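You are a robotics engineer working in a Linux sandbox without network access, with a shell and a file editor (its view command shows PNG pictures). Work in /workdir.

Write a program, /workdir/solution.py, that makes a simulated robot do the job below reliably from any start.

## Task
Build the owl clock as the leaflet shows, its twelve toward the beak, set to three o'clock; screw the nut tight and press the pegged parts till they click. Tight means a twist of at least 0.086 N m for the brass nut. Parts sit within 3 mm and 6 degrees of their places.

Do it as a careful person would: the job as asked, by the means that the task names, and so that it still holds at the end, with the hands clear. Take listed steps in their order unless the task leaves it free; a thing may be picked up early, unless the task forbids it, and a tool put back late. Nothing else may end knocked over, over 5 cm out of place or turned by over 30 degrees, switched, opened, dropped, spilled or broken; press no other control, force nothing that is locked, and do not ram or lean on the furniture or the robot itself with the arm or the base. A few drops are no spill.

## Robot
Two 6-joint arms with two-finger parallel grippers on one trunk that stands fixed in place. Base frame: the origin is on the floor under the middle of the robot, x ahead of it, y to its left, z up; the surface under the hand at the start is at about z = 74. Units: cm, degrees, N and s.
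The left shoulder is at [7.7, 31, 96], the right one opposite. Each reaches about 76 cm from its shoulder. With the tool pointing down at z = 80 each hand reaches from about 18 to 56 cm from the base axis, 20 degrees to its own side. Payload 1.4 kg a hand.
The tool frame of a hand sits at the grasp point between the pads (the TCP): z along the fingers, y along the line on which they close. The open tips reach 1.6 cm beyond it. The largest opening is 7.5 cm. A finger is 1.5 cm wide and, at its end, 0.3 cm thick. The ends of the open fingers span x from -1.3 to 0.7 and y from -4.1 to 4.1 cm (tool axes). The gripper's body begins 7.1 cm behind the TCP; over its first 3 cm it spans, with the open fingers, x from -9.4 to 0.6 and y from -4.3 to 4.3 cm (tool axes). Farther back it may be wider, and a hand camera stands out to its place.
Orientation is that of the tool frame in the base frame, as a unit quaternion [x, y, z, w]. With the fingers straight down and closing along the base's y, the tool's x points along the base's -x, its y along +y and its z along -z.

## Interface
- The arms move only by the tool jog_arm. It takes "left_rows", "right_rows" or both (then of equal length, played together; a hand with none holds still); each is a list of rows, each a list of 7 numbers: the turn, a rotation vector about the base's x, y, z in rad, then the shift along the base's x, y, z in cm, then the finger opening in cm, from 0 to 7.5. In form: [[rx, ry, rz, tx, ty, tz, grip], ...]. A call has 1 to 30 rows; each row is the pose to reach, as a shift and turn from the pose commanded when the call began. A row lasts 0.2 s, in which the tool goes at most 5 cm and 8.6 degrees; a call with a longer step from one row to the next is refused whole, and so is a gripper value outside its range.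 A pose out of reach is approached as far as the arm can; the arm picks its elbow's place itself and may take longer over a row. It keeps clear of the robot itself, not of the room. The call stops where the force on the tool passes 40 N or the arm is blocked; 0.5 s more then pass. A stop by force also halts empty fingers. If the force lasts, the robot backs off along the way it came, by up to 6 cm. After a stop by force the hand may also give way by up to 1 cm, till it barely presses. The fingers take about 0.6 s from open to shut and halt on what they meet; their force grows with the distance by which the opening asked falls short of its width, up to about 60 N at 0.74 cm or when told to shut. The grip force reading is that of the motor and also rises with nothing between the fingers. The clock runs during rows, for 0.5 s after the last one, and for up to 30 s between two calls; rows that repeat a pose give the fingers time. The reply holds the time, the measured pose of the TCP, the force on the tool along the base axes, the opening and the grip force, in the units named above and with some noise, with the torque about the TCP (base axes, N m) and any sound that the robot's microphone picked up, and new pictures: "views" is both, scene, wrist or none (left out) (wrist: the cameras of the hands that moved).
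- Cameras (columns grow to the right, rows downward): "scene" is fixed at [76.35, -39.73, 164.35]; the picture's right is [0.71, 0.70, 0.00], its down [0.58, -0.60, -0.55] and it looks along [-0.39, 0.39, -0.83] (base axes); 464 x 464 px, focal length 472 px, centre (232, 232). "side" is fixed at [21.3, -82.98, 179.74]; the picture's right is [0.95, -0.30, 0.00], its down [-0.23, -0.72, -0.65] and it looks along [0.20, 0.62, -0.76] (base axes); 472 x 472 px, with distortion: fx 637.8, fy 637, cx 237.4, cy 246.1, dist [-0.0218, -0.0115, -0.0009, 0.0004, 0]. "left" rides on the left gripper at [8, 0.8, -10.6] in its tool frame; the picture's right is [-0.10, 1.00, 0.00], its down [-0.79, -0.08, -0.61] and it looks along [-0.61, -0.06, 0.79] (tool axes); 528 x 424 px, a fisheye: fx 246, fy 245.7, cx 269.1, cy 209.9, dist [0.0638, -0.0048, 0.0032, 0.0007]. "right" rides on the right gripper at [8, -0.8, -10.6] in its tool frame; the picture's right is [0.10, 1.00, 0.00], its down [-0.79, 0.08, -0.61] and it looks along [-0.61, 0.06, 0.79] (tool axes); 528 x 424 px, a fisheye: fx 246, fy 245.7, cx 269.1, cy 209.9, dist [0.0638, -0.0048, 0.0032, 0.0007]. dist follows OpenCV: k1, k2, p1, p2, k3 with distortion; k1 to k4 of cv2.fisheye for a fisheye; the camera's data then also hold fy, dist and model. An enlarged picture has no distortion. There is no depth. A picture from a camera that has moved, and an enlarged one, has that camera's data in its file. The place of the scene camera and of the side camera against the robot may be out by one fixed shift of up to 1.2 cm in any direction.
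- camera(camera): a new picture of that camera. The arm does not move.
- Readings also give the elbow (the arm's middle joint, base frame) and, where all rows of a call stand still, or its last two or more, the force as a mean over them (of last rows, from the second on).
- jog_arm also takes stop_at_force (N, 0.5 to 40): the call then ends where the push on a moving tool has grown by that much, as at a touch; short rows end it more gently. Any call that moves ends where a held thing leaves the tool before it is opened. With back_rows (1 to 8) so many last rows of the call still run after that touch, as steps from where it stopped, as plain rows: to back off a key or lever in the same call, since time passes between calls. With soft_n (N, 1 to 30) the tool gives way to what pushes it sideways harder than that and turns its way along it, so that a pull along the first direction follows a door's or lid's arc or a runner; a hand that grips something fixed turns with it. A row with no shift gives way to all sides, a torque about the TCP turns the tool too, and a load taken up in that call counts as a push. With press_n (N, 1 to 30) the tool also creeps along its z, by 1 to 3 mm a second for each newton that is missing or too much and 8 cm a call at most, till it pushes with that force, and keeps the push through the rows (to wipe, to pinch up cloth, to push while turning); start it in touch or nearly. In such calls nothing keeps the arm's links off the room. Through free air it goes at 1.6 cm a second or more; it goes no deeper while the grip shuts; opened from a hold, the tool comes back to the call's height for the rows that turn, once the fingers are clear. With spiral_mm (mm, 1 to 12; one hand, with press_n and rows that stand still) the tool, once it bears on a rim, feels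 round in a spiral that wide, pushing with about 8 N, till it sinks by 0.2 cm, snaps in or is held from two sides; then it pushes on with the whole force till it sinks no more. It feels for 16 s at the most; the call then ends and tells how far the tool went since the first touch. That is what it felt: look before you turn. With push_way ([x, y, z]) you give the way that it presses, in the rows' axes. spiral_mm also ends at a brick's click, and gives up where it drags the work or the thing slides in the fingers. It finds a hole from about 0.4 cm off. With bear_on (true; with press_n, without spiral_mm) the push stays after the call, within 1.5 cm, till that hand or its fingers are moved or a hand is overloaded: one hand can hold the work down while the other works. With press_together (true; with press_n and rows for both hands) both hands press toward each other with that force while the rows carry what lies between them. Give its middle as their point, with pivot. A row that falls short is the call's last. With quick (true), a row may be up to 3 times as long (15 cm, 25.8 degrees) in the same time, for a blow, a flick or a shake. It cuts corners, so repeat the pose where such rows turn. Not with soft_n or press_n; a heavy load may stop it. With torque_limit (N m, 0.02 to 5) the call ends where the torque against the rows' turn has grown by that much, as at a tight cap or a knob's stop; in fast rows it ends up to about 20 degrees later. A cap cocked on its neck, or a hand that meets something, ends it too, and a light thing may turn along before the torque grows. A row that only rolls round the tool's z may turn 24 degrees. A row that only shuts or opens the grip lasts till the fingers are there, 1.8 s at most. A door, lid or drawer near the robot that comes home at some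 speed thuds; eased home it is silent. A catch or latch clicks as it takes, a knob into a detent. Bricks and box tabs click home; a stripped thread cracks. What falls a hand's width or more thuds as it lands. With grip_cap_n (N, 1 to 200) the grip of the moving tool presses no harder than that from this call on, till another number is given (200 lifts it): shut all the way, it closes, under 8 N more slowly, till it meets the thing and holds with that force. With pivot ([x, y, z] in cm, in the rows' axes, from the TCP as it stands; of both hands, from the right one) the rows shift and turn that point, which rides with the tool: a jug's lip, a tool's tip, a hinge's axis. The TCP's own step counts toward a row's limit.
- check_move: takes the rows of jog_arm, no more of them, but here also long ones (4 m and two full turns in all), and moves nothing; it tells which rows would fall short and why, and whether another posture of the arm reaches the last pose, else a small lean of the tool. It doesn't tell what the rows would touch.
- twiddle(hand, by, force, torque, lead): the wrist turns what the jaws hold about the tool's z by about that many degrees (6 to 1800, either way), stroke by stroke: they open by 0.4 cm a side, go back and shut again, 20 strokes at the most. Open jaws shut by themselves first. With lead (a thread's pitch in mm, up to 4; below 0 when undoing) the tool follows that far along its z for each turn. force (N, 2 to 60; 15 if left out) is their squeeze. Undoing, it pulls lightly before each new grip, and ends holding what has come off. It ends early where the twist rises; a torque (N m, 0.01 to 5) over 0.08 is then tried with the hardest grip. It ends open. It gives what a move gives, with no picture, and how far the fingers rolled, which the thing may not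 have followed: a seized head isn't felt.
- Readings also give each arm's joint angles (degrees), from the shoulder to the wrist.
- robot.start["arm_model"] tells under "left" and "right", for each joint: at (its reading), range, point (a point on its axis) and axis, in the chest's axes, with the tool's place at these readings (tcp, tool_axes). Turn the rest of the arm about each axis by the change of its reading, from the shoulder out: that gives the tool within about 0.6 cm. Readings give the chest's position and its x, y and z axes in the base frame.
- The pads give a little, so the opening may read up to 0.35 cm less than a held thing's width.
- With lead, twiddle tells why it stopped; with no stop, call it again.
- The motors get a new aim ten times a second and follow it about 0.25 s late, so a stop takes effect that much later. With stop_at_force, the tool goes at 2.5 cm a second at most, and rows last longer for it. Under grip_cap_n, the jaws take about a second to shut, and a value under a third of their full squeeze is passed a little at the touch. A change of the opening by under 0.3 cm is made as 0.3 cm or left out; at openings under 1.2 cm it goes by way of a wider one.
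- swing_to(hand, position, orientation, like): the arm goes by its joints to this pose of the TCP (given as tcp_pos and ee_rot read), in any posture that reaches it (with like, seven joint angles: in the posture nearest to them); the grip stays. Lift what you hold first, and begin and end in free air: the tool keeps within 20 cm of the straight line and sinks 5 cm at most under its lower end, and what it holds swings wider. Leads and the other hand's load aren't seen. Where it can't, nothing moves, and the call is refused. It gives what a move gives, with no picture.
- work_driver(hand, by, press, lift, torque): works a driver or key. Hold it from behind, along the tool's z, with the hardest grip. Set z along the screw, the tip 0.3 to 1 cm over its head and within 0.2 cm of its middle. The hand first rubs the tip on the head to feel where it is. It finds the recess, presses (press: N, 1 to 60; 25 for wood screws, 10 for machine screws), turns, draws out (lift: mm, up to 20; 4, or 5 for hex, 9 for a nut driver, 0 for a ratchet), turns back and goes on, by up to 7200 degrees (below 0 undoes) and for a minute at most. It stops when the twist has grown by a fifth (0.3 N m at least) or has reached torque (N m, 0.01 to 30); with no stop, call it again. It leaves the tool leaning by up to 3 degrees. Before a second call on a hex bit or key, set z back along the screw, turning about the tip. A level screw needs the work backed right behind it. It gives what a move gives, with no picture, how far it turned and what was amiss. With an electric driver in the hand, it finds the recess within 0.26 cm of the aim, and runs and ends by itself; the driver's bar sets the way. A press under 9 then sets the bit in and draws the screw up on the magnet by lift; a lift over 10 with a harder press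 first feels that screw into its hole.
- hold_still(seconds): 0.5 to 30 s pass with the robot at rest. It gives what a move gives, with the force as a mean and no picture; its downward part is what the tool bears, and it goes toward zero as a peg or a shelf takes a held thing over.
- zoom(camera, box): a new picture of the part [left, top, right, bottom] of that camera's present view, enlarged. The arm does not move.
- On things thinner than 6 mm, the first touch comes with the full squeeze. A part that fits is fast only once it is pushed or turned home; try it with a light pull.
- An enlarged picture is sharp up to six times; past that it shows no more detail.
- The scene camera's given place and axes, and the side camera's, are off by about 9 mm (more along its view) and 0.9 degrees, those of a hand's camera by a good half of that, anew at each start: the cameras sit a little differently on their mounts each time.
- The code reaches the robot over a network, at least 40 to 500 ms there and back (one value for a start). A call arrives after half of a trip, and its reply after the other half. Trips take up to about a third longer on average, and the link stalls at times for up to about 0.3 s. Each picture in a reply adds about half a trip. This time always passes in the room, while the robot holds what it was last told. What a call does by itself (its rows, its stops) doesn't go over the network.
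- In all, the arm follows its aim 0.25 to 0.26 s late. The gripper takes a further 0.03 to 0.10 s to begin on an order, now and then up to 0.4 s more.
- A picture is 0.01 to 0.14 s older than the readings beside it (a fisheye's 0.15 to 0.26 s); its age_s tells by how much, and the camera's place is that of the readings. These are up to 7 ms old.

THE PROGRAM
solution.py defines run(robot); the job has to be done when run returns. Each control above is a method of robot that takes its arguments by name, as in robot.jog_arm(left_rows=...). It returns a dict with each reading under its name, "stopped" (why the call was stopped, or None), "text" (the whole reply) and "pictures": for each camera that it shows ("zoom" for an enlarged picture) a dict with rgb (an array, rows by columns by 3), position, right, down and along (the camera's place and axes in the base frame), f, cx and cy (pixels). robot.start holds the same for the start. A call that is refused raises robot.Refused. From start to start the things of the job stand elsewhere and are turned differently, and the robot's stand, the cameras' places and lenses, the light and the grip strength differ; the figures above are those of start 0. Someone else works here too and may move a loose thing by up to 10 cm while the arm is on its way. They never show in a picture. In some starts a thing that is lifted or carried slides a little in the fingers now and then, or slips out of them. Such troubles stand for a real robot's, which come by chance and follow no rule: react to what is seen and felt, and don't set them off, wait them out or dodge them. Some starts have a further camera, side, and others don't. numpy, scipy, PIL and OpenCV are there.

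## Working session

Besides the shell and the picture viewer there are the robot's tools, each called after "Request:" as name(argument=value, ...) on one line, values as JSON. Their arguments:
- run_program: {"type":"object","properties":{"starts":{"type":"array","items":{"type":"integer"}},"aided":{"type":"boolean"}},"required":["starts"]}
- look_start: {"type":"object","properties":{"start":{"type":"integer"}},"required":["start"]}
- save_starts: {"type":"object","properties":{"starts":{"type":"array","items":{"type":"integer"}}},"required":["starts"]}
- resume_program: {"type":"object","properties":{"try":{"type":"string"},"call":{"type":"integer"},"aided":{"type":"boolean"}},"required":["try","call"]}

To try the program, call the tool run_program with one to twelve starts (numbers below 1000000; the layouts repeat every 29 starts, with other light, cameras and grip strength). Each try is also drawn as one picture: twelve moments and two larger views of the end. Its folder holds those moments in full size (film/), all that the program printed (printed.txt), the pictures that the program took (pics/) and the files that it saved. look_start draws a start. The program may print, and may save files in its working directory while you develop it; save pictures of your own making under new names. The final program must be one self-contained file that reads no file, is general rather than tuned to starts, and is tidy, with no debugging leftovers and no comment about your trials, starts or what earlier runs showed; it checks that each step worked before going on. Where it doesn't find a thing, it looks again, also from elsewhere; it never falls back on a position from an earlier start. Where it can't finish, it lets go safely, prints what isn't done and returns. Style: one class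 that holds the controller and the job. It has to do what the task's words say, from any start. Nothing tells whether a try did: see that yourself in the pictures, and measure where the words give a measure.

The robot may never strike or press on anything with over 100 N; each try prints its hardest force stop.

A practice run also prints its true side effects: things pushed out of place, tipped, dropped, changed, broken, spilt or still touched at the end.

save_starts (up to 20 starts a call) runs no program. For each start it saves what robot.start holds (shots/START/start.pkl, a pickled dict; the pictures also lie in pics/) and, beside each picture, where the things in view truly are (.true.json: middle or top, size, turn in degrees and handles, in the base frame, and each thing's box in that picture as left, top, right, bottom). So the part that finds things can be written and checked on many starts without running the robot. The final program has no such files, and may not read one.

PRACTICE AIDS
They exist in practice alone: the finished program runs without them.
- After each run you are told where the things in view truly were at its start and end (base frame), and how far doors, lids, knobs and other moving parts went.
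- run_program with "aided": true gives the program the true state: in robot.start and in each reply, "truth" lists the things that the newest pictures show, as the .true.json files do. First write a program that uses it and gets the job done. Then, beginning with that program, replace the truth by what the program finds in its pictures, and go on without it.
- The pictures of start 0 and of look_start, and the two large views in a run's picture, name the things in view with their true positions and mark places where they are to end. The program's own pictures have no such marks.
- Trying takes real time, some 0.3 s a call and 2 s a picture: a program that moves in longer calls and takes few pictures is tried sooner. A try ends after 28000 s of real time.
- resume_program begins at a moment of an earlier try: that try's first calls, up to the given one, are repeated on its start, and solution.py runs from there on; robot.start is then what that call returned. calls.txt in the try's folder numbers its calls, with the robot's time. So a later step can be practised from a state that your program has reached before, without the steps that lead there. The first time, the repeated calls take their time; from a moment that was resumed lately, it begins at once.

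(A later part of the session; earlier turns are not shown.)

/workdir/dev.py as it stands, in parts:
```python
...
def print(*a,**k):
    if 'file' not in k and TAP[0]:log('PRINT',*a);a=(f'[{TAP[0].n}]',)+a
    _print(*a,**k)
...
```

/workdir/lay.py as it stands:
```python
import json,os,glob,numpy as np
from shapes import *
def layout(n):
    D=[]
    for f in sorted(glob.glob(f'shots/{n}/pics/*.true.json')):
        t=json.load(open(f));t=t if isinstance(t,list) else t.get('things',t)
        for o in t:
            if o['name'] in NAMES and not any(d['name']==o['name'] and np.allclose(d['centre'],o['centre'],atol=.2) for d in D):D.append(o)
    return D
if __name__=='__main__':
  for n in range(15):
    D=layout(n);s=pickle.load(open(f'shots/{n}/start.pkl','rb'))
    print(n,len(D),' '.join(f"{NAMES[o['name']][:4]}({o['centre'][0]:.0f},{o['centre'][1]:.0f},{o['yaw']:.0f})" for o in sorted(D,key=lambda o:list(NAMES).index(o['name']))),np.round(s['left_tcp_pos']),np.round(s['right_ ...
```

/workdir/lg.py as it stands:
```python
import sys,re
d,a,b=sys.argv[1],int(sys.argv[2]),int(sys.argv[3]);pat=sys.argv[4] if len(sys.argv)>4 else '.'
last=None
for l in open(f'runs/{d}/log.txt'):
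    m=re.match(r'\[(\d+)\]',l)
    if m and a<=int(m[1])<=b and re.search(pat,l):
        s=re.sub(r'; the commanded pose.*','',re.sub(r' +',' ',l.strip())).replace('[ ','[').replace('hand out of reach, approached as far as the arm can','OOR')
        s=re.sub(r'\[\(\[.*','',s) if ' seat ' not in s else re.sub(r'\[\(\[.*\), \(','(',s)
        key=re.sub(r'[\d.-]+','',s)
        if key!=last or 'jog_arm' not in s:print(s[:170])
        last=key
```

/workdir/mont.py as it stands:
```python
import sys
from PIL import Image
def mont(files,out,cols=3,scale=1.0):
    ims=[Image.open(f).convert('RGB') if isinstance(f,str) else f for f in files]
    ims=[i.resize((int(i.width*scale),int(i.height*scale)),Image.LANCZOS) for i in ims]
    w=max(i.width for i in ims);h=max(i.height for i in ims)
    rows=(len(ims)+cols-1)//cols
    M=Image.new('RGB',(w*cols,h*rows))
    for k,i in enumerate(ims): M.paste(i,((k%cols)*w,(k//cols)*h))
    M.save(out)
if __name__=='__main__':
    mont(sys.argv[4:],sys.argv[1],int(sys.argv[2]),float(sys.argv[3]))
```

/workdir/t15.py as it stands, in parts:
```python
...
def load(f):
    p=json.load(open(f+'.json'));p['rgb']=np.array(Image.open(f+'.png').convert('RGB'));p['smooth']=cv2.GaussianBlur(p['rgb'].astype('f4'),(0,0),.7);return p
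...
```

```bash
cd /workdir && for k in face nut minute; do for d in runs/03[04]_start*; do [ -f $d/log.txt ] || continue; echo -n "$k ${d#runs/}: "; awk -v k="plan $k" 'index($0,k){f=1} f{print} /DONE/{f=0}' $d/log.txt | grep -E " slid | dip |PRINT" | sed -E 's/ +/ /g; s/^\[[0-9]+\] //; s/dip [a-z]+ //' | tr '\n' '|' | cut -c1-260; echo; done; done 2>/dev/null
```

```text
face 030_start0: 0 1 [-0.02 0.04] 0.45 0.45|slid [-0.09 -0. -0.11]|

face 030_start11: 0 0 [-0.11 -0.1 ] 0.5 0.5|slid [ 0.15 -0.04 -1.12]|slid [ 0.15 -0. -1.06]|slid [ 0.15 -0. -1.03]|slid [ 0.13 0.01 -0.98]|slid [ 0.08 -0.08 -0.97]|slid [ 0.1 -0.02 -0.94]|PRINT Setback: the face has not gone onto its peg.|0 1 [0.04 0.1 ] 0.67 0.67|slid [-0.14 -

face 030_start5: PRINT Setback: the face has left the fingers.|0 0 [ 0.03 -0.11] 0.32 1.14|slid [ 0.06 -0.11 -0.87]|slid [ 0.02 -0.04 -0.7 ]|slid [-0.07 -0.08 -0.48]|slid [-0.11 -0.02 -0.22]|

face 030_start8: 0 0 [ 0.05 -0.11] 0.7 0.7|slid [-0.12 -0. -0.14]|

face 034_start30: 0 0 [0.08 0.1 ] 0 0.63|slid [-0.09 -0.12 -0.05]|

face 034_start32: 0 0 [-0.09 -0.13] 0 0.82|slid [-0. -0.06 -0.02]|

face 034_start33: 0 1 [-0.06 0.12] 0 0.94|slid [ 0.06 -0.01 -0.03]|

face 034_start35: 0 0 [-0.06 0.03] 0 0.43|slid [-0.08 -0.04 -0.06]|

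face 034_start36: 0 0 [-0.05 0.05] 0 0.86|slid [-0.07 -0.1 -0.05]|

face 034_start38: 0 1 [-0.09 0.03] 0 0.6|slid [-0.04 -0.22 -0.08]|

face 034_start41: 
face 034_start43: 0 1 [-0.08 -0.12] 0 0.63|slid [-0.05 0.01 -0.1 ]|

nut 030_start0: 0 0 [ 0.07 -0.08] 0.56 0.56|slid [ 0.17 -0.1 -0.88]|

nut 030_start11: PRINT Setback: the nut has left the fingers.|0 0 [-0.04 0.1 ] 0.64 0.64|slid [ 0. 0.02 -0.48]|

nut 030_start5: 0 1 [-0. 0.] 0.61 0.61|slid [ 0.07 -0.04 -0.59]|

nut 030_start8: 0 1 [-0.03 -0.11] 0.64 0.64|slid [-0.04 0.1 -0.57]|

nut 034_start30: 0 1 [ 0.06 -0.05] 0 0.67|slid [-0.03 -0.01 -0.6 ]|

nut 034_start32: PRINT Setback: the nut has slid in the fingers.|0 1 [0.11 0.03] 0 0.73|slid [-0.1 -0.11 -0.54]|

nut 034_start33: 0 0 [-0.07 -0.04] 0 0.77|slid [-0.06 0.09 -0.9 ]|

nut 034_start35: 0 1 [-0.09 0.03] 0 0.48|slid [ 0.02 0.04 -0.86]|

nut 034_start36: 0 1 [0.02 0. ] 0 0.63|slid [ 0.05 -0.04 -0.6 ]|

nut 034_start38: 0 1 [-0.08 0. ] 0 0.71|slid [-0.04 0.05 -0.64]|

nut 034_start41: 
nut 034_start43: 0 3 [ 0.1 -0.05] 0 0.58|slid [-0.08 0.07 -0.55]|

minute 030_start0: 0 1 [-0. 0.02] 0.6 0.6|slid [-0.07 0.05 -0.11]|

minute 030_start11: 0 2 [-0.05 -0.03] 0.03 0.11|1 2 [0.01 0.06] 0.59 0.59|slid [-0.08 0.01 -0.13]|

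minute 030_start5: 0 2 [-0.02 0.03] 0.78 0.78|slid [-0.08 0. -0.16]|

minute 030_start8: 0 1 [0. 0.] -0.01 0.02|1 1 [-0.05 -0.01] 0.04 0.06|2 2 [0.16 0.01] -0.01 0.02|3 2 [ 0.09 -0.04] -0.0 0.03|4 0 [-0.13 -0.01] 0.03 0.06|5 2 [0.05 0.04] -0.0 0.03|6 2 [-0.04 -0.11] -0.01 0.02|7 0 [-0.11 0.12] 0.02 0.05|8 2 [0.03 0.07] -0.0 0.02|9 2 [ 0.1 -0.11] 0

minute 034_start30: 0 3 [ 0.03 -0.03] 0 0.61|slid [-0.06 -0.02 -0.28]|

minute 034_start32: 0 1 [-0.03 0.01] 0 0.08|1 0 [-0. 0.01] 0 0.65|slid [-0.08 -0.03 -0.08]|

minute 034_start33: 0 4 [ 0.01 -0.01] 0 0.09|1 4 [-0.14 0.01] 0 0.08|2 1 [-0.03 0. ] 0 0.06|3 1 [ 0.15 -0.02] 0 0.08|4 3 [0.1 0.1] 0 0.58|slid [-0.01 -0.08 -0.14]|

minute 034_start35: 0 1 [-0.07 0.03] 0 0.78|slid [-0.11 -0.03 -0.11]|

minute 034_start36: 0 1 [-0.04 -0.02] 0 0.64|slid [-0.06 -0.1 -0.09]|

minute 034_start38: 0 6 [-0.05 0.04] 0 0.78|slid [-0.05 -0.01 -0.23]|

minute 034_start41: 
minute 034_start43: 0 2 [-0.05 -0. ] 0 0.08|1 0 [ 0.07 -0.01] 0 0.64|slid [-0.04 0.02 -0.07]|
```

```bash
cd /workdir && grep -h "dragged" runs/*/log.txt | sed -E 's/ +/ /g' | cut -c1-200; for d in runs/032_start*; do echo "== $d"; grep -E "TRUTH|GAVE UP" $d/log.txt | sed -E 's/ +/ /g' | cut -c1-200 | awk '{k=$0; sub(/^\[[0-9]+\] /,"",k); sub(/near.*/,"",k); if(k!=l)print; l=k}'; done
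```

```text
[113] dragged [ 66.61 -23.44 74. -0. -0. -179.54] [ 55.27 -24.69 73.12 -1.74 0.27 -179.71] [ 6.5 0.2 -3. ]
[124] dragged [ 61.28 -23.86 74. -0. -0. -179.44] [ 56.69 -34.86 74.05 1.24 1.33 -178.56] [8.4 2. 0. ]
[152] dragged [ 66.83 -27.29 74. 0. 0. 27.23] [ 55.97 -22.09 73.93 -1.25 -0.34 26. ] [ 7.1 -1.1 1.6]
[165] dragged [ 69.14 -24.67 74. 0. 0. 155.97] [ 55.8 -25.85 73.04 1.02 -0.56 155.99] [ 6.9 0.1 -1.4]
[178] dragged [ 69.18 -24.66 74. 0. 0. 156.02] [ 55.78 -25.71 73.07 1.29 -0.69 156.07] [ 6.9 -0.1 -1.5]
[193] dragged [ 69.2 -24.68 74. 0. 0. 156.2 ] [ 55.84 -25.67 73.08 1.19 -0.33 156.3 ] [ 7.5 0.5 -1.1]
[208] dragged [ 69.22 -24.7 74. 0. 0. 156.21] [ 56.02 -25.79 73.04 1.33 -0.37 156.26] [ 8.4 0.6 -1. ]
[221] dragged [ 69.23 -24.71 74. 0. 0. 156.25] [ 55.98 -25.68 73.05 1.09 -0.61 156.34] [ 6.8 0.5 -0.9]
[234] dragged [ 69.27 -24.72 74. 0. 0. 156.32] [ 56.09 -25.84 73.07 1.41 -0.09 156.52] [ 7.2 0.9 -1.5]
[247] dragged [ 69.29 -24.73 74. 0. 0. 156.47] [ 56.01 -25.69 73.05 1.43 -0.25 156.57] [ 7.8 2. -1.1]
[260] dragged [ 69.31 -24.72 74. 0. 0. 156.52] [ 56.19 -25.69 73.06 1.31 -0.51 156.59] [ 7.4 -0.4 -1.5]
[273] dragged [ 69.32 -24.75 74. 0. 0. 156.54] [ 56.08 -25.78 73.05 1.19 -0.22 156.82] [ 6.7 -0.2 -1.3]
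[286] dragged [ 69.36 -24.75 74. 0. 0. 156.64] [ 55.94 -25.84 73.04 1.28 0.07 156.82] [ 7.2 1.3 -1.1]
[299] dragged [ 69.37 -24.75 74. 0. 0. 156.7 ] [ 56.09 -25.82 73.05 1.12 -0.29 156.7 ] [ 6.3 -1.1 -1.2]
[312] dragged [ 69.43 -24.79 74. 0. 0. 157.04] [ 56.17 -25.79 73.04 1.12 -0.44 157.18] [ 7.8 0.9 -1.6]
[325] dragged [ 69.45 -24.78 74. 0. 0. 157.11] [ 56.15 -25.87 73.04 0.7 -0.13 157.14] [ 7.5 0.8 -2.3]
[340] dragged [ 69.47 -24.81 74. 0. 0. 157.12] [ 56.14 -25.87 73.06 1.41 -0.25 157.16] [ 7.9 0.4 -0.7]
[136] dragged right 0.0 [ 69.56 -34.26 74. -0. -0. -145.61] [ 55.43 -36.71 73.85 1.3 -0.15 -144.65] [ 7.8 -0.3 -0.6]
[216] dragged right 0.0 [ 67.04 -27.2 74. 0. 0. 27.45] [ 54.51 -21.03 73.8 -1.08 -0.88 26.31] [ 7.7 -0.1 -0.7]
[158] dragged right 0.0 [ 69.12 -24.61 74. 0. 0. 156.1 ] [ 54.53 -25.83 73.86 -0.08 -0.16 155.7 ] [ 5.7 0.5 -0.9]
[196] dragged right 0.0 [ 47.79 19.42 75.8 14.68 15.53 -81.7 ] [ 45.45 17.4 74.65 13.7 15.07 -82.14] [ 8. 7.1 -1.1]
[150] dragged right 0.0 [ 66.93 -27.03 74. 0. 0. 27.28] [ 54.18 -20.64 73.89 -0.75 -0.21 26.53] [ 6.6 0.2 -0.5]
[118] dragged right 0.0 [ 66.72 -23.31 74. -0. -0. -179.39] [ 56.18 -24.58 73.86 1.49 -0.1 -179.44] [ 6.8 -0.1 0.2]
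[138] dragged right 0.0 [ 69.05 -24.78 74. 0. 0. 155.95] [ 54.42 -25.98 74.01 -0.89 -0.73 155.75] [ 6.9 0.2 -0.4]
[147] dragged right 0.0 [ 69.52 -34.02 74. -0. -0. -145.39] [ 54.74 -33.18 73.94 0.66 -0.49 -145.99] [ 5.3 -1.5 -0.2]
== runs/032_start30
[90] TRUTH wing [([39.3, -15.0, 74.4], 170.0, 0), ([51.6, -12.5, 74.4], -75.0, 0)] near [49.99 3.07 78.36]
[115] TRUTH wing [([39.6, -17.9, 74.4], -139.0, 0), ([51.6, -12.5, 74.4], -75.0, 0)] near [ 35.89 -12.03 74. ]
[181] TRUTH wing [([50.3, 2.9, 75.7], -84.0, 0), ([48.0, 19.1, 76.2], -82.0, 19)] near [47.95 20.76 77.16]
[200] TRUTH wing [([50.3, 2.9, 75.7], -84.0, 0), ([45.4, 18.3, 75.7], -108.0, 0)] near [45.45 17.4 74. ]
[204] PRINT GAVE UP wing the wing is out of reach [([50.3, 2.9, 75.7], -84.0, 0), ([45.4, 18.3, 75.7], -108.0, 0)]
[216] TRUTH foot [([43.0, 7.2, 76.2], -107.0, 24), ([57.3, -6.5, 74.5], -89.0, 0)] near [40.68 7.23 77.23]
[312] TRUTH foot [([41.4, 7.4, 75.7], -83.0, 0), ([42.5, 1.5, 75.2], -135.0, 26)] near [39.95 14.14 77.75]
[378] TRUTH beak [([57.2, 12.4, 75.9], -85.0, 0)] near [56.69 12.39 76.53]
[426] TRUTH eye [([66.6, -9.4, 74.4], 117.0, 0), ([50.1, -6.5, 74.4], -84.0, 0)] near [60.29 9.13 78.91]
[529] TRUTH eye [([49.3, -5.3, 74.4], 127.0, 0), ([61.3, 9.2, 75.7], 49.0, 0)] near [59.72 16.45 79.07]
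[569] TRUTH pupil [([47.8, -17.6, 74.7], 21.0, 0), ([32.2, -17.5, 75.3], 37.0, 1)] near [60.39 9.12 78.95]
[1027] PRINT GAVE UP pupil the pupil cannot be put in its place [([47.8, -17.6, 74.7], 21.0, 0), ([60.9, 9.3, 77.6], -27.0, 178)]
[1045] TRUTH pupil [([47.8, -17.6, 74.7], 21.0, 0), ([48.1, -3.8, 74.7], -32.0, 180)] near [59.5 16.35 78.82]
[1225] PRINT GAVE UP pupil the pupil cannot be put in its place [([47.8, -17.6, 74.7], 21.0, 0), ([29.3, -14.6, 83.7], -40.0, 175)]
[1352] PRINT GAVE UP movement the movement cannot be put in its place [([41.2, 49.8, 76.6], 17.0, 0)]
== runs/032_start35
[92] TRUTH wing [([43.4, -2.7, 75.7], -88.0, 0), ([66.2, -23.2, 74.4], -180.0, 0)] near [44.08 -0.28 77.35]
== runs/032_start42
[91] TRUTH wing [([55.8, -7.0, 74.4], -105.0, 0), ([43.0, -6.4, 74.4], -8.0, 0)] near [43.73 9.07 78.41]
[170] TRUTH wing [([42.0, 3.8, 74.4], -77.0, 0), ([42.7, 8.9, 75.7], -78.0, 0)] near [44.28 10.7 77.47]
[175] PRINT GAVE UP wing the wing is out of reach [([42.0, 3.8, 74.4], -77.0, 0), ([42.7, 8.9, 75.7], -78.0, 0)]
[189] TRUTH foot [([46.1, -31.8, 74.5], -126.0, 0), ([32.1, 11.0, 75.4], -107.0, 29)] near [34.38 12.31 77.99]
[205] TRUTH foot [([46.1, -31.8, 74.5], -126.0, 0), ([30.3, 11.8, 74.5], -57.0, 0)] near [33.5 12.16 78.17]
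[257] TRUTH foot [([33.4, 12.5, 75.7], -79.0, 0), ([32.1, 19.1, 75.8], -77.0, 0)] near [32.45 19.32 77.85]
[326] TRUTH beak [([48.7, 19.1, 75.9], -78.0, 0)] near [49.55 18.98 76.75]
[430] TRUTH eye [([55.9, -15.3, 74.4], -98.0, 0), ([50.9, 10.1, 75.7], 155.0, 0)] near [53.02 16.14 78.16]
[505] PRINT GAVE UP eye the eye is out of reach [([53.1, 16.3, 75.7], 123.0, 0), ([50.9, 10.1, 75.7], 155.0, 0)]
[565] TRUTH pupil [([47.3, 6.3, 74.7], -14.0, 169), ([55.4, 0.1, 74.7], 37.0, 0)] near [52.92 16.25 78.15]
[612] PRINT GAVE UP pupil the pupil is out of reach [([47.3, 6.3, 74.7], -14.0, 169), ([53.0, 16.3, 76.8], -102.0, 0)]
[642] TRUTH movement [([43.8, 23.2, 78.2], -59.0, 7)] near [40.95 17.41 77.55]
[738] TRUTH face [([51.8, 35.1, 74.7], -24.0, 0)] near [41. 17.53 81.91]
[781] TRUTH nut [([36.7, 26.9, 75.6], -127.0, 0)] near [41.2 17.42 82.36]
[946] TRUTH hour [([43.3, 22.5, 78.6], -45.0, 0)] near [41.75 17.49 82.16]
[1003] PRINT GAVE UP hour no hour is to be seen [([43.3, 22.5, 78.6], -45.0, 0)]
== runs/032_start43
[81] TRUTH wing [([29.0, -42.3, 74.4], 29.0, 0), ([58.1, -12.7, 74.4], -177.0, 0)] near [ 34.56 -36.38 74. ]
[119] TRUTH wing [([35.4, 2.8, 75.7], -125.0, 0), ([58.1, -12.7, 74.4], -177.0, 0)] near [36.22 1.13 76.98]
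[211] TRUTH wing [([34.9, 1.3, 75.7], -90.0, 0), ([44.0, 2.2, 75.7], 133.0, 0)] near [35.82 18.64 77.74]
[264] TRUTH foot [([24.8, -11.1, 74.5], 108.0, 0), ([27.7, 8.1, 76.8], -91.0, 90)] near [27.95 6.86 77.04]
[322] PRINT GAVE UP foot no foot is to be seen [([24.8, -11.1, 74.5], 108.0, 0), ([27.7, 8.4, 76.6], -91.0, 90)]
[323] TRUTH foot [([24.8, -11.1, 74.5], 108.0, 0), ([27.7, 8.4, 76.6], -91.0, 90)] near [27.95 6.86 77.04]
[382] PRINT GAVE UP foot no foot is to be seen [([24.8, -11.1, 74.5], 108.0, 0), ([27.7, 8.4, 76.6], -91.0, 90)]
[393] TRUTH beak [([45.0, 9.9, 76.6], -98.0, 90)] near [43.85 9.93 78.68]
[405] PRINT GAVE UP beak the beak is out of reach [([45.0, 9.9, 76.6], -98.0, 90)]
[417] TRUTH eye [([40.9, -11.0, 74.4], 150.0, 0), ([45.0, -12.5, 75.0], 150.0, 12)] near [46.8 6.08 79.37]
[492] TRUTH eye [([46.4, 6.4, 75.7], -135.0, 0), ([45.7, -12.8, 74.4], 148.0, 0)] near [ 44.85 -12.78 74.59]
[526] TRUTH eye [([46.4, 6.4, 75.7], -135.0, 0), ([39.8, 4.0, 76.2], 78.0, 13)] near [46.61 13.31 78.5 ]
[592] TRUTH pupil [([49.6, 8.2, 75.9], -53.0, 170), ([58.8, -23.9, 74.7], 15.0, 0)] near [46.88 6.15 79.18]
[743] PRINT GAVE UP pupil the pupil cannot be put in its place [([25.4, -19.8, 75.8], -54.0, 178), ([58.8, -23.9, 74.7], 15.0, 0)]
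[803] PRINT GAVE UP pupil the pupil cannot be put in its place [([25.2, -19.4, 75.5], -54.0, 179), ([58.8, -23.9, 74.7], 15.0, 0)]
[864] PRINT GAVE UP movement the movement cannot be put in its place [([30.7, 35.9, 76.6], 113.0, 0)]
```

```bash
cd /workdir && for d in runs/02[5-9]_start* runs/03[014]_start*; do [ -f $d/log.txt ] || continue; grep -n -B4 -A7 "has left the fingers" $d/log.txt | grep -E "left the|plan |blob|lifted|dip|jog_arm" | sed -E "s/ +/ /g; s/^[0-9]+.//" | cut -c1-190 | sed "s|^|${d#runs/} |"; done; grep -l "has left" runs/031*/printed.txt
```

```text
025_start1 [762] jog_arm stopped in row 11 (left hand): the held thing left the tool; the commanded pose is now the measured one | stopped in row 11 (left hand): the held thing left the tool; the comma
025_start1 [762] PRINT Trying again: the nut has left the fingers.
025_start1 [773] jog_arm stopped in row 9 (left hand): the torque grew by the amount asked; the commanded pose is now the measured one | stopped in row 9 (left hand): the torque grew by the amount aske
025_start3 [566] dip movement 5 1 [ 0.17 -0.1 ] -0.02 0.0
025_start3 [571] dip movement 6 0 [0.03 0.16] -0.01 0.01
025_start3 [577] dip movement 7 1 [-0.16 -0.21] 0.01 0.03
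025_start3 [578] jog_arm stopped in row 6 (left hand): the held thing left the tool; the commanded pose is now the measured one | stopped in row 6 (left hand): the held thing left the tool; the command
025_start3 [578] PRINT Trying again: the movement has left the fingers.
025_start6 [812] jog_arm stopped in row 30 (left hand): the held thing left the tool; the commanded pose is now the measured one | stopped in row 30 (left hand): the held thing left the tool; the comma
025_start6 [812] PRINT Trying again: the nut has left the fingers.
025_start6 [822] jog_arm stopped in row 4 (left hand): the torque grew by the amount asked; the commanded pose is now the measured one | stopped in row 4 (left hand): the torque grew by the amount aske
030_start11 [557] plan nut left 0.0 0.25 [31.91 21.05 0. ] False
030_start11 [566] jog_arm stopped in row 5 (left hand): the held thing left the tool; the commanded pose is now the measured one | stopped in row 5 (left hand): the held thing left the tool; the command
030_start11 [566] PRINT Setback: the nut has left the fingers.
030_start11 [570] blob [31.89 21.32] 4.8 True nut 0.47 True [32.06 21.25 73.69 0.22 0.09 0. ]
030_start11 [571] blob [25.46 33.75] 5.2 True beak 1.0 False [ 22.36 35.16 74.43 0.31 0.54 111.29]
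030_start11 [574] blob [32.02 21.4 ] 5.0 True nut 0.51 True [32.22 21.42 73.61 0.03 -0.13 0. ]
030_start11 [577] blob [31.96 21.23] 4.9 True nut 0.47 True [32.08 21.13 73.7 0.02 -0.22 0. ]
030_start5 [128] plan wing right 39.0 4.7 [64.18 -6.66 92.92] [ 46. 2. 180.]
030_start5 [139] lifted [ 0. -0.19 0.01 -0.32 -0.15 0.4 ] [ 0.01 -0.21 0.01 -0.52 0.14 0.48] 0.79
030_start5 [140] jog_arm stopped in row 6 (right hand): the held thing left the tool; the commanded pose is now the measured one | stopped in row 6 (right hand): the held thing left the tool; the comma
030_start5 [140] PRINT Setback: the wing has left the fingers.
030_start5 [144] blob [63.23 -6.61] 29.0 True wing 0.98 True [62.85 -6.66 74.11 -0.3 -0.14 87.82]
030_start5 [144] plan wing right 45.0 5.05 [62.88 -6.63 87.8 ] [ 48. 4. 160.]
030_start5 [154] lifted [-0.01 0.1 -0.05 0.1 0.25 -0.32] [-0. 0.07 -0.06 -0.17 0.48 -0.28] 0.79
030_start5 [161] plan wing left 8.0 0.09 [ 48.14 4.06 159.66] False
030_start5 [557] plan face left 8.0 0.09 [ 43.06 42.07 -73.84] False
030_start5 [567] lifted [ 0.01 0.09 0.12 0.56 -0.47 -0.11] [-0. 0.1 0.12 0.61 -0.05 -0.25] 0.98
030_start5 [568] jog_arm stopped in row 7 (left hand): the held thing left the tool; the commanded pose is now the measured one | stopped in row 7 (left hand): the held thing left the tool; the command
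030_start5 [568] PRINT Setback: the face has left the fingers.
030_start5 [572] blob [45.53 33.59] 43.4 True face 0.97 False [ 43.5 32.57 75.42 -13.75 -2.2 -74.08]
030_start5 [572] plan face left 8.0 0.09 [ 43.5 32.57 -74. ] False
030_start5 [583] lifted [-0.02 0.01 0.23 -0.66 0.57 -0.33] [-0.01 0.01 0.21 -1.03 0.74 -0.25] 0.98
030_start5 [591] dip face 0 0 [ 0.03 -0.11] 0.32 1.14
034_start33 [163] lifted [-0. -0.07 0.1 -0.01 0.01 -0.11] [-0. -0.05 0.08 0.01 -0.12 -0.09] [(0.25, 37)]
034_start33 [164] jog_arm stopped in row 12 (right hand): the held thing left the tool; the commanded pose is now the measured one | stopped in row 12 (right hand): the held thing left the tool; the com
034_start33 [164] PRINT Setback: the wing has left the fingers.
034_start33 [168] blob [47.22 2.52] 33.6 True wing 0.67 False [ 47.55 3.16 75.79 5.61 -1.87 -11.08]
034_start33 [168] plan wing left 8.0 0.41 [ 47.55 3.16 -11.07] False
034_start33 [183] lifted [-0.01 0.04 0.25 -0.16 0.35 -0.44] [-0.01 0.03 0.24 -0.27 0.39 -0.42] [(0.85, 117)]
034_start33 [193] plan wing left 16.0 1.47 [ 32.51 -15.67 0. ] False
034_start41 [161] lifted [-0. -0.2 0.07 -0.01 -0.01 -0.46] [-0. -0.2 0.05 0.3 -0.28 -0.49] [(0.95, 128)]
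034_start41 [162] jog_arm stopped in row 12 (right hand): the held thing left the tool; the commanded pose is now the measured one | stopped in row 12 (right hand): the held thing left the tool; the com
034_start41 [162] PRINT Setback: the wing has left the fingers.
034_start41 [166] blob [ 50.99 -21.44] 24.2 True wing 0.98 True [ 50.88 -21.68 73.98 -0.08 0.14 -119.48]
034_start41 [166] plan wing left 0.0 inf [ 50.87 -21.68 -119.48] False
```

```bash
cd /workdir && cat pc.py && ls runs/032_start42/pics | awk -F_ '$1>=563 && $1<=580' | head -30; python lg.py 032_start42 560 615 | head -30; python lg.py 032_start43 588 612 | head -30
```

```text
"pc.py run : list pictures with camera places"
import sys,glob,json,numpy as np
d,a,b=sys.argv[1],int(sys.argv[2]),int(sys.argv[3])
for f in sorted(glob.glob(f'runs/{d}/pics/*.json'),key=lambda f:int(f.split('/')[-1].split('_')[0])):
    n=f.split('/')[-1][:-5]
    if a<=int(n.split('_')[0])<=b:
        j=json.load(open(f));print(n,np.round(j['position'],1).tolist(),round(j['along'][2],2),end=' | ')
568_zoom.json
568_zoom.png
571_zoom.json
571_zoom.png
[560] gap 2.26 2.39
[563] lifted [0.03 0.02 0.08 0.11 0.06 0.11] [0.03 0.02 0.07 0.21 -0.02 0.11] [(1.0, 49)]
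[563] DROP at row 7 of 15
[564] PRINT Setback: the pupil has left the fingers.
[565] TRUTH pupil 
[568] blob [48.34 6.01] 4.0 True pupil 0.71 False [47.68 5.94 74. 22.76 2.28 -0. ]
[568] plan pupil left 32.0 4.12 [55.53 0.06 0. ] [44. -2. 0.]
[573] gripping at [0.07 0.07 0.03 -0.07 0.16 0.18]
[574] gap 2.25 2.39
[577] lifted [-0.09 -0.01 0.07 -0.11 -0.01 0.12] [-0.09 -0.01 0.07 -0.18 -0.04 0.12] [(0.92, 55)]
[584] plan pupil left 8.0 0.09 [44.2 -2.08 -0.15] False
[589] gripping at [-0.03 0.2 0.12 -0.23 -0.17 0.03]
[590] gap 2.29 2.39
[593] lifted [-0.05 -0.1 0.1 -0.21 0.24 -0.12] [-0.06 -0.1 0.11 -0.04 0.19 -0.12] [(0.94, 48)]
[603] dip pupil 0 2 [0.05 0.02] 0 0.73
[605] push 5 [2.1 -0.6 10.3] 77.76
[606] jog_arm None | heard: snap
[606] push 9 [-0.6 0.1 12.9] 77.6
[611] seat pupil 0.86 [-0.04 -0.01 0.06 0.11 -0.03 -0. ] 0.05 ([3.51, 11.52, 2.1, -23.0], 0)]
[611] DONE 7 pupil 
[611] CHECKPOINT step7
[611] plan pupil left 0.0 inf [47.45 6.28 0.45] False
[612] PRINT GAVE UP pupil the pupil is out of reach 
[612] plan movement left 24.0 4.76 [48.54 63.63 57.75] [46. 52. 40.]
[615] tab [20.53 0.69 1.04 2. ]
[590] lifted [0.04 0. 0.06 -0.15 -0.1 -0.04] [0.04 0. 0.06 -0.14 -0.03 -0.04] [(0.9, 46)]
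[590] DROP at row 12 of 20
[591] PRINT Setback: the pupil has left the fingers.
[592] TRUTH pupil 
[595] blob [40.75 -0.36] 2.3 True pupil 0.22 True [43.24 0.3 73.99 -0.08 -0.03 -0. ]
[596] blob [27.1 9.7] 6.7 False nut 0.35 True [27.76 8. 75.03 -0.05 -0.22 -0. ]
[597] blob [51.3 8.8] 4.3 True pupil 0.73 True [50.2 8.05 75.19 0.27 0.49 -0. ]
[597] plan pupil left 8.0 1.59 [50.2 8.05 0. ] False
[602] surprise pupil 260.28 0.51 40 [-0.26 -0.31 0.49 0. 0.43 0.05]
[607] gripping at [0.16 0.23 -0.22 -0.24 -0.07 0.18]
[608] gap 2.21 2.39
[611] lifted [0.03 0.07 -0.23 -0.35 -0.38 0.02] [0.05 0.09 -0.21 -0.21 -0.26 0.02] [(0.92, 46)]
```

```bash
cd /workdir && python mont.py tmp/m.png 4 0.6 runs/032_start42/pics/568_zoom.png runs/032_start42/pics/571_zoom.png runs/032_start43/pics/597_zoom.png $(ls runs/032_start43/pics/60[0-9]_zoom.png | head -3) $(ls runs/032_start30/pics/10[4-5][0-9]_zoom.png | head -2) && ls runs/032_start30/pics/10[4-5][0-9]_zoom.png
```

```text
Traceback (most recent call last):
  File "/workdir/mont.py", line 12, in <module>
    mont(sys.argv[4:],sys.argv[1],int(sys.argv[2]),float(sys.argv[3]))
    ~~~~^^^^^^^^^^^^^^^^^^^^^^^^^^^^^^^^^^^^^^^^^^^^^^^^^^^^^^^^^^^^^^
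  File "/workdir/mont.py", line 4, in mont
    ims=[Image.open(f).convert('RGB') if isinstance(f,str) else f for f in files]
         ~~~~~~~~~~^^^
FileNotFoundError: [Errno 2] No such file or directory: 'runs/032_start43/pics/597_zoom.png'
```

View /workdir/tmp/m.png

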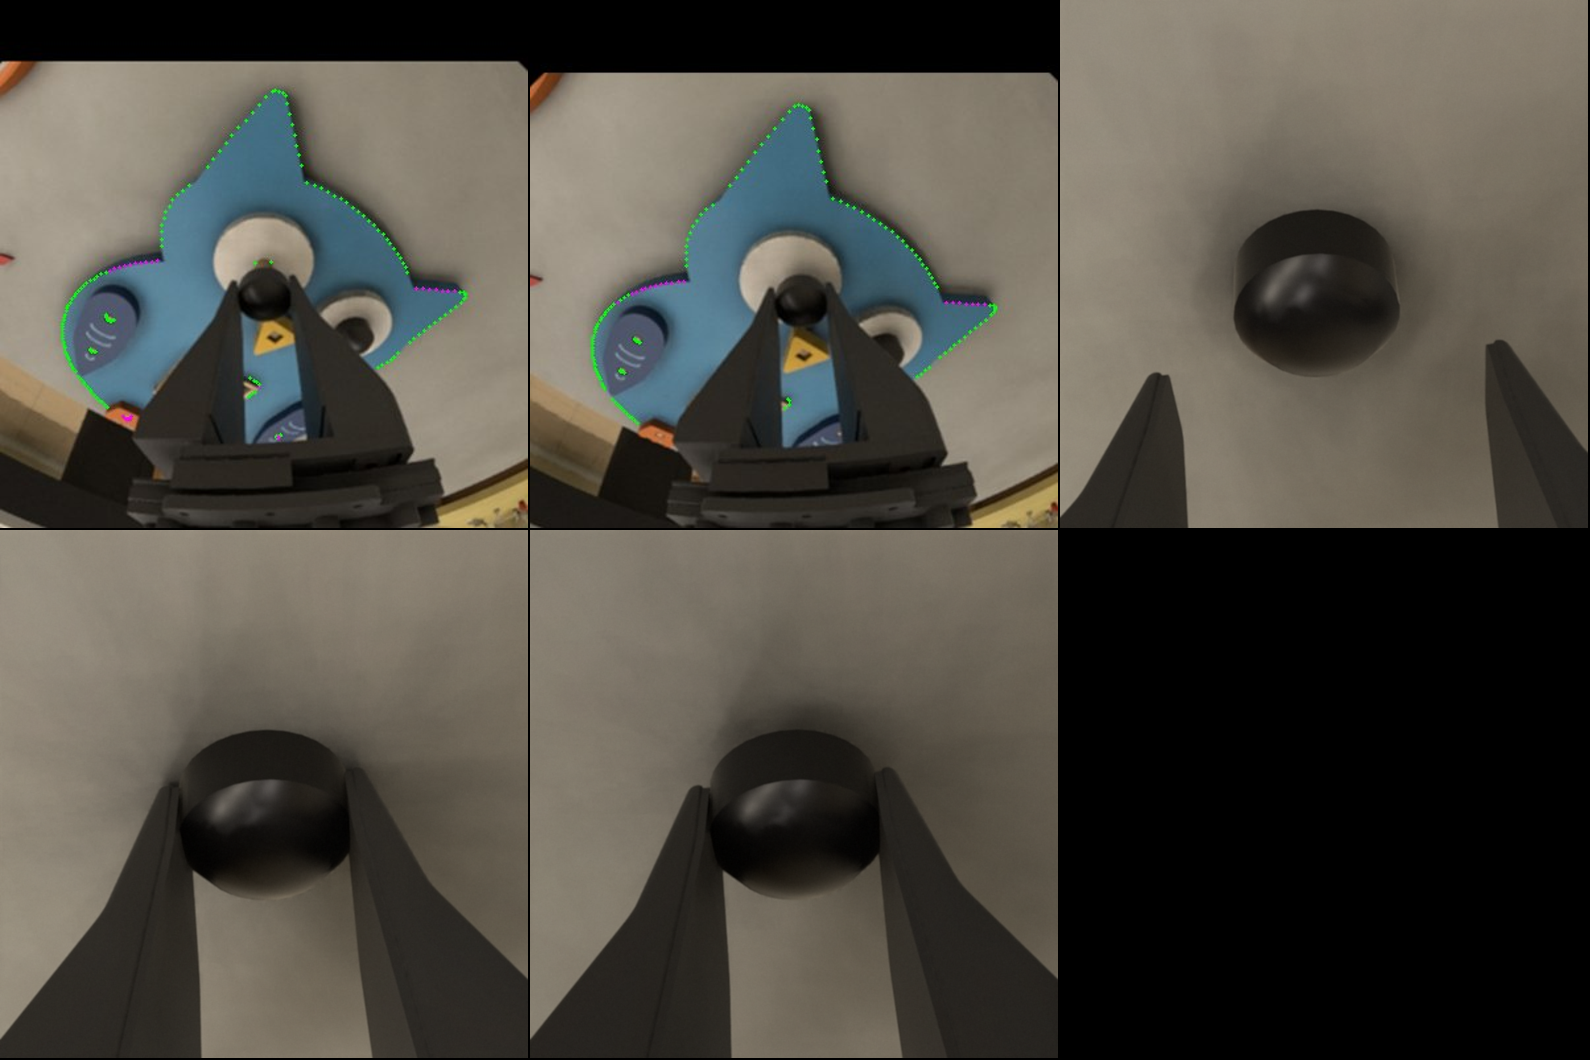

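```bash
cd /workdir && ls runs/032_start43/pics | grep png | tr '\n' ' ' | cut -c1-900; echo; ls runs/032_start43/fits | grep -E "^0(59|60|61).*pupil" | tr '\n' ' '; ls runs/032_start42/fits | grep -E "^056.*pupil"| tr '\n' ' '; ls runs/032_start30/fits | grep -E "^10[45].*pupil"| tr '\n' ' '; python mont.py tmp/m.png 4 0.7 runs/032_start42/fits/0568_pupil.jpg $(ls runs/032_start43/fits/0{597,60[0-9],611}_pupil.jpg 2>/dev/null| head -5) $(ls runs/032_start30/fits/10[45]*_pupil.jpg | head -6)
```

```text
000_left.png 000_right.png 000_scene.png 000_side.png 007_right.png 009_zoom.png 011_zoom.png 014_right.png 016_right.png 019_right.png 022_right.png 024_right.png 027_right.png 031_right.png 034_right.png 036_right.png 037_zoom.png 039_zoom.png 040_zoom.png 041_zoom.png 042_zoom.png 043_zoom.png 045_zoom.png 046_zoom.png 047_zoom.png 048_zoom.png 051_right.png 052_zoom.png 057_left.png 060_zoom.png 062_zoom.png 064_left.png 067_left.png 069_left.png 072_left.png 074_left.png 077_left.png 081_left.png 084_left.png 086_left.png 087_zoom.png 088_zoom.png 089_zoom.png 091_zoom.png 092_zoom.png 093_zoom.png 095_left.png 099_zoom.png 100_scene.png 102_right.png 103_zoom.png 106_zoom.png 108_zoom.png 114_zoom.png 116_zoom.png 120_zoom.png 126_zoom.png 130_zoom.png 132_zoom.png 136_zoom.png 139_zoom.png 141_right.png 142_zoom.png 145_scene.png 147_right.png 148_zoom.png 150_right.png 151_zoom.p

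0590_pupil.jpg 0595_pupil.jpg 0595_pupil.pkl 0597_pupil.jpg 0602_pupil.jpg 0602_pupil.pkl 0604_pupil.jpg 0604_pupil.pkl 0609_pupil.jpg 0611_pupil.jpg 0614_pupil.jpg 0617_pupil.jpg 0561_pupil.jpg 0563_pupil.jpg 0568_pupil.jpg 0568_pupil.pkl 1041_pupil.jpg 1043_pupil.jpg 1048_pupil.jpg 1050_pupil.jpg 1052_pupil.jpg 1055_pupil.jpg 1057_pupil.jpg 
```

View /workdir/tmp/m.png

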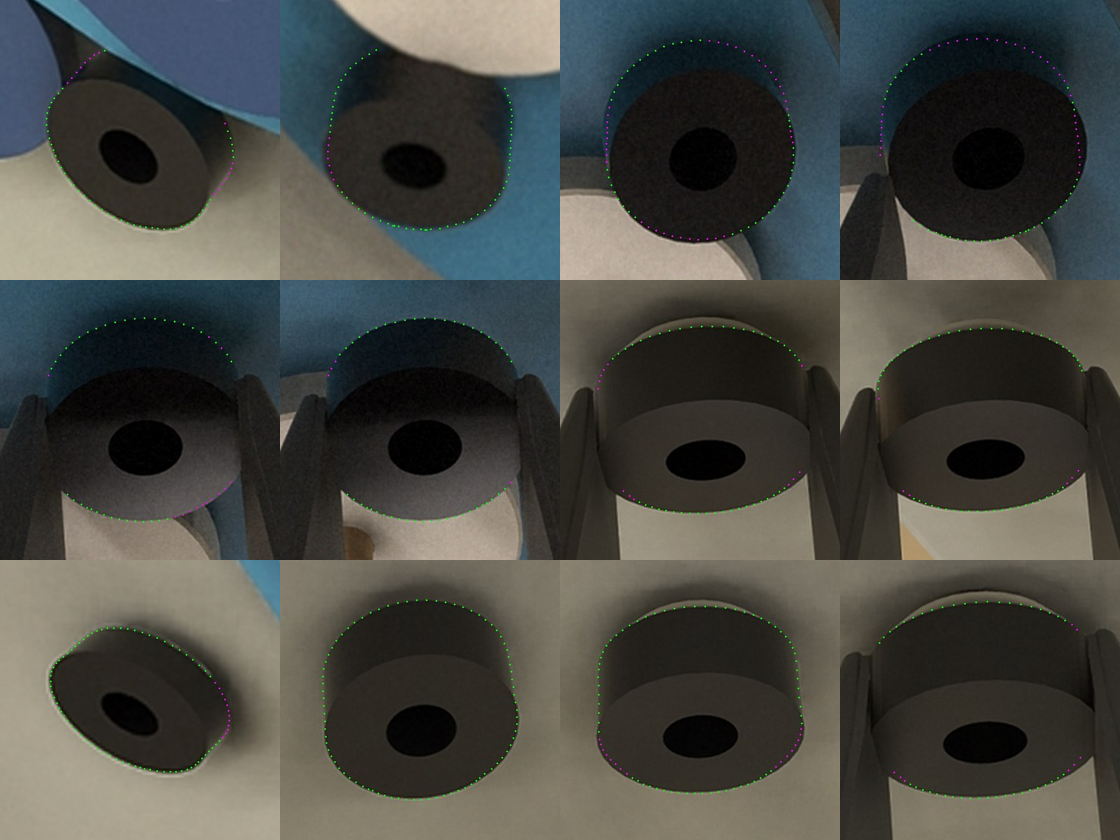

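```bash
cd /workdir && cat t20.py; cat t2.py; cat devsol.py devdrop.py; cat build.py; python - <<'E'
import pickle,numpy as np
s=pickle.load(open('shots/0/start.pkl','rb'))
print(s['arm_model']['left']['range'],s['arm_model']['right']['range'])
E
```

```text
from t19 import *
from dev import _fit
from scipy.optimize import minimize
D=[d for d in data(pat='runs/03[24]*/fits/*_%s.pkl') if np.linalg.norm(d[2][0][:3,3])<17 and d[1].get('model')!='fisheye'][::5];print(len(D))
def M_(x):
    ta,tb,ba,bb,h=x;R=2.6
    return [solid('any',stack(circle(R,48),(0,1-abs(ba)/R-1e-4),abs(bb)+1e-3,.9-tb,(.9,1-ta/R)),pitch=.2),hole('white',circle(h,16),.9),hole('dark',circle(R+.005,48),.9-tb)]
x0=np.array([.08,.08,.03,.03,.426]);P=[best(p,a,M_(x0)).pose for _,p,a in D]
def cost(x,show=False):
    M=M_(x);tot=0;n=0;S=[]
    for (f,p,a),T in zip(D,P):
        fit=_fit(p,M,T,np.diag([.2,.2,.2,.05,.05,1e-3])**2,a[2],None,(4,3))
        found,normal,clear=find_edges(p,M,fit.edges,fit.pose,3)
        miss=((project(p,apply(fit.pose,fit.edges.points))-found)*normal).sum(1)
        tot+=(clear*miss**2/(miss**2+1)).sum();n+=clear.sum();S.append(step_between(a[0],fit.pose)/UNITS)
    if show:print(np.median(S,axis=0))
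    return tot/n
print(cost(x0,True))
r=minimize(cost,x0,method='Nelder-Mead',options=dict(maxfev=130,initial_simplex=np.vstack([x0,x0+np.diag([.03,.03,.04,.04,.01])])));print(r.x,r.fun);cost(r.x,True)
from dev import *
from lay import layout
print(len(FINGER_POINTS))
for n in map(int,sys.argv[1:]):
    j=OwlClockBuilder(Record(start=pickle.load(open(f'shots/{n}/start.pkl','rb'))))
    for t in layout(n):j.add_thing(NAMES[t['name']],truepose(t))
    j.board=j.named('board')[0];out=[];t0=time.time();b=j.plan_board_shift()
    if b:j.put(j.board,b.spot)
    for job in leaflet_steps():
        part=[p for p in j.named(job.kind) if not p.done][0];s=job.kind+':'
        for k in range(4):
            p=j.plan(job,part)
            if not np.isfinite(p.cost):
                try:d=j.plan_drag(part)
                except RuntimeError:s+='NONE';break
                s+=f'DRAG{d.arm.hand[0]}{d.touch.cost:.0f}({d.spot[0,3]:.0f},{d.spot[1,3]:.0f})';j.put(part,d.spot);continue
            s+=f"{p.arm.hand[0]}{p.grasp.lean/DEG:.0f}"
            if p.spot is None:s+=f"={p.cost:.1f}";break
            s+=f"({p.spot[0,3]:.0f},{p.spot[1,3]:.0f})";j.put(part,p.spot)
        j.put(part,j.goal_of(job),j.board);part.done=True;out.append(s)
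    print(n,round(time.time()-t0),' '.join(out))
import sys
sys.path.insert(0,'/workdir')
from dev import *
def run(robot):
    j=OwlClockBuilder(tap(robot));instrument(j);j.build();final(j)
import sys
sys.path.insert(0,'/workdir')
from dev import *
def run(robot):
    j=OwlClockBuilder(tap(robot));instrument(j);dropping(j,int(abs(robot.start['truth'][0]['centre'][0])*1000));j.build();final(j)
"""build.py: src/*.py -> final.py without log()/note() statements; reports unused and unknown names, long lines"""
import ast,glob,builtins,symtable,re
s=''.join(open(f).read() for f in sorted(glob.glob('/workdir/src/*.py')));L=s.splitlines(True);drop=set()
for n in ast.walk(ast.parse(s)):
    if isinstance(n,ast.Expr) and isinstance(n.value,ast.Call) and isinstance(n.value.func,ast.Name) and n.value.func.id in('log','note'):
        drop|=set(range(n.lineno-1,n.end_lineno))
s=''.join(l for i,l in enumerate(L) if i not in drop).rstrip('\n')+'\n'
open('/workdir/final.py','w').write(s);T=ast.parse(s)
ns={};exec(compile(s,'final','exec'),ns)
loads={n.id for n in ast.walk(T) if isinstance(n,ast.Name) and isinstance(n.ctx,ast.Load)};attrs={n.attr for n in ast.walk(T) if isinstance(n,ast.Attribute) and isinstance(n.ctx,ast.Load)}
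print('unused globals',[k for k in ns if k not in loads and k not in('__builtins__','__doc__','run')])
def walk(t):
    for y in t.get_symbols():
        if y.is_global() and y.is_referenced() and y.get_name() not in ns and not hasattr(builtins,y.get_name()) and t.get_name()!='top':print('UNKNOWN',t.get_name(),y.get_name())
    for c in t.get_children():walk(c)
walk(symtable.symtable(s,'final','exec'))
C=ns['OwlClockBuilder']
for f in ast.walk(T):
    if isinstance(f,ast.FunctionDef):
        if f.name in vars(C) and f.name not in attrs and f.name!='__init__':print('unused method',f.name)
        ld={n.id for n in ast.walk(f) if isinstance(n,ast.Name) and isinstance(n.ctx,ast.Load)}
        st={n.id for n in ast.walk(f) if isinstance(n,ast.Name) and isinstance(n.ctx,ast.Store)}|{a.arg for a in f.args.args}
        if st-ld-{'_'}:print('unused in',f.name,st-ld-{'_'})
own={n.attr for n in ast.walk(T) if isinstance(n,ast.Attribute) and isinstance(n.value,ast.Name) and n.value.id=='self' and isinstance(n.ctx,ast.Store)}
for n in ast.walk(T):
    if isinstance(n,ast.Attribute) and isinstance(n.value,ast.Name) and n.value.id=='self' and n.attr not in own and not hasattr(C,n.attr):print('NO ATTRIBUTE',n.attr,n.lineno)
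print('lines',s.count('\n'),'long',[(i+1,len(l)) for i,l in enumerate(s.splitlines()) if len(l)>120])
[[-148.0, 173.0], [-88.0, 118.0], [0.0, 0.0], [2.0, 175.0], [-88.0, 88.0], [2.0, 178.0], [-118.0, 118.0]] [[-148.0, 173.0], [-88.0, 118.0], [0.0, 0.0], [2.0, 175.0], [-88.0, 88.0], [2.0, 178.0], [-118.0, 118.0]]
```

```bash
cd /workdir && cp -r src tmp/src034
python t2.py 0 3 6 7 12 > tmp/t2_old.txt 2>&1; cat tmp/t2_old.txt; cat ed.py
```

```text
160
[0] working cost 1.26
0 16 wing:r16=2.9 wing:r0(36,-8)l8=0.1 foot:r24(54,-20)r8=0.1 foot:r8=0.1 beak:r0(36,-10)l8=0.1 eye:l16=1.3 eye:r0(34,-12)l8=0.1 pupil:r39(42,-4)l8=0.1 pupil:l39(54,26)l8=0.1 movement:l8=0.1 face:l8=0.1 nut:l0=0.3 hour:l39(54,28)l8=0.3 minute:l0=0.8 cap:l8=1.6
[0] working cost 1.82
3 6 wing:r16=2.9 wing:r24(34,-10)l8=0.1 foot:r8=1.1 foot:r0(34,-12)l8=0.1 beak:l8=0.4 eye:l0=0.4 eye:r0(36,-10)l8=0.1 pupil:l0=0.4 pupil:r0(34,-12)l8=0.1 movement:l8=0.1 face:l8=0.1 nut:l0=0.3 hour:l0=0.3 minute:l8=0.1 cap:l8=1.6
[0] working cost 6.76
6 11 wing:r8=0.1 wing:DRAGr0(55,-25)r0(38,-14)l16=2.6 foot:r32(52,-12)r8=0.1 foot:r8=0.1 beak:l8=1.9 eye:r0(38,-12)l16=2.5 eye:r0(38,-8)l8=0.2 pupil:r0(40,-10)l16=2.8 pupil:r45(40,-8)l0=0.3 movement:l8=3.1 face:l8=0.1 nut:l0=0.3 hour:l24(50,54)l8=1.6 minute:l8=0.1 cap:l8=1.6
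[0] working cost 6.64
7 10 wing:l8(44,2)l8=0.1 wing:r0(36,-10)l8=0.1 foot:r24(46,2)l8=0.1 foot:l8=0.1 beak:l16=1.5 eye:r0(42,-8)l16=2.0 eye:r39(48,2)l0=0.5 pupil:r24(50,2)l16=2.2 pupil:r0(40,-8)l0=0.7 movement:l8=0.1 face:l8=0.1 nut:l51(52,48)l0=0.3 hour:l8=2.7 minute:l39(54,38)l8=0.1 cap:l39(54,32)l8=0.1
[0] working cost 14.9
12 6 wing:r0(40,-16)l32=10.5 wing:r51(54,-34)r8=0.1 foot:r8=0.6 foot:r8=0.1 beak:r0(36,-10)l8=0.1 eye:r45(34,-8)l8=0.1 eye:r39(34,-8)l8=0.1 pupil:r0(36,-10)l8=0.1 pupil:l16=1.3 movement:l8=0.6 face:l0=1.3 nut:l8=0.3 hour:l0=3.3 minute:l0=0.8 cap:l0=2.0
def sub(p,*pairs):
    s=open(p).read()
    for a,b in pairs:
        assert a in s,(p,a)
        s=s.replace(a,b,1)
    open(p,'w').write(s)
def between(p,a,b,new):
    s=open(p).read();i=s.index(a);k=s.index(b,i) if b else len(s)
    open(p,'w').write(s[:i]+new+s[k:])
```

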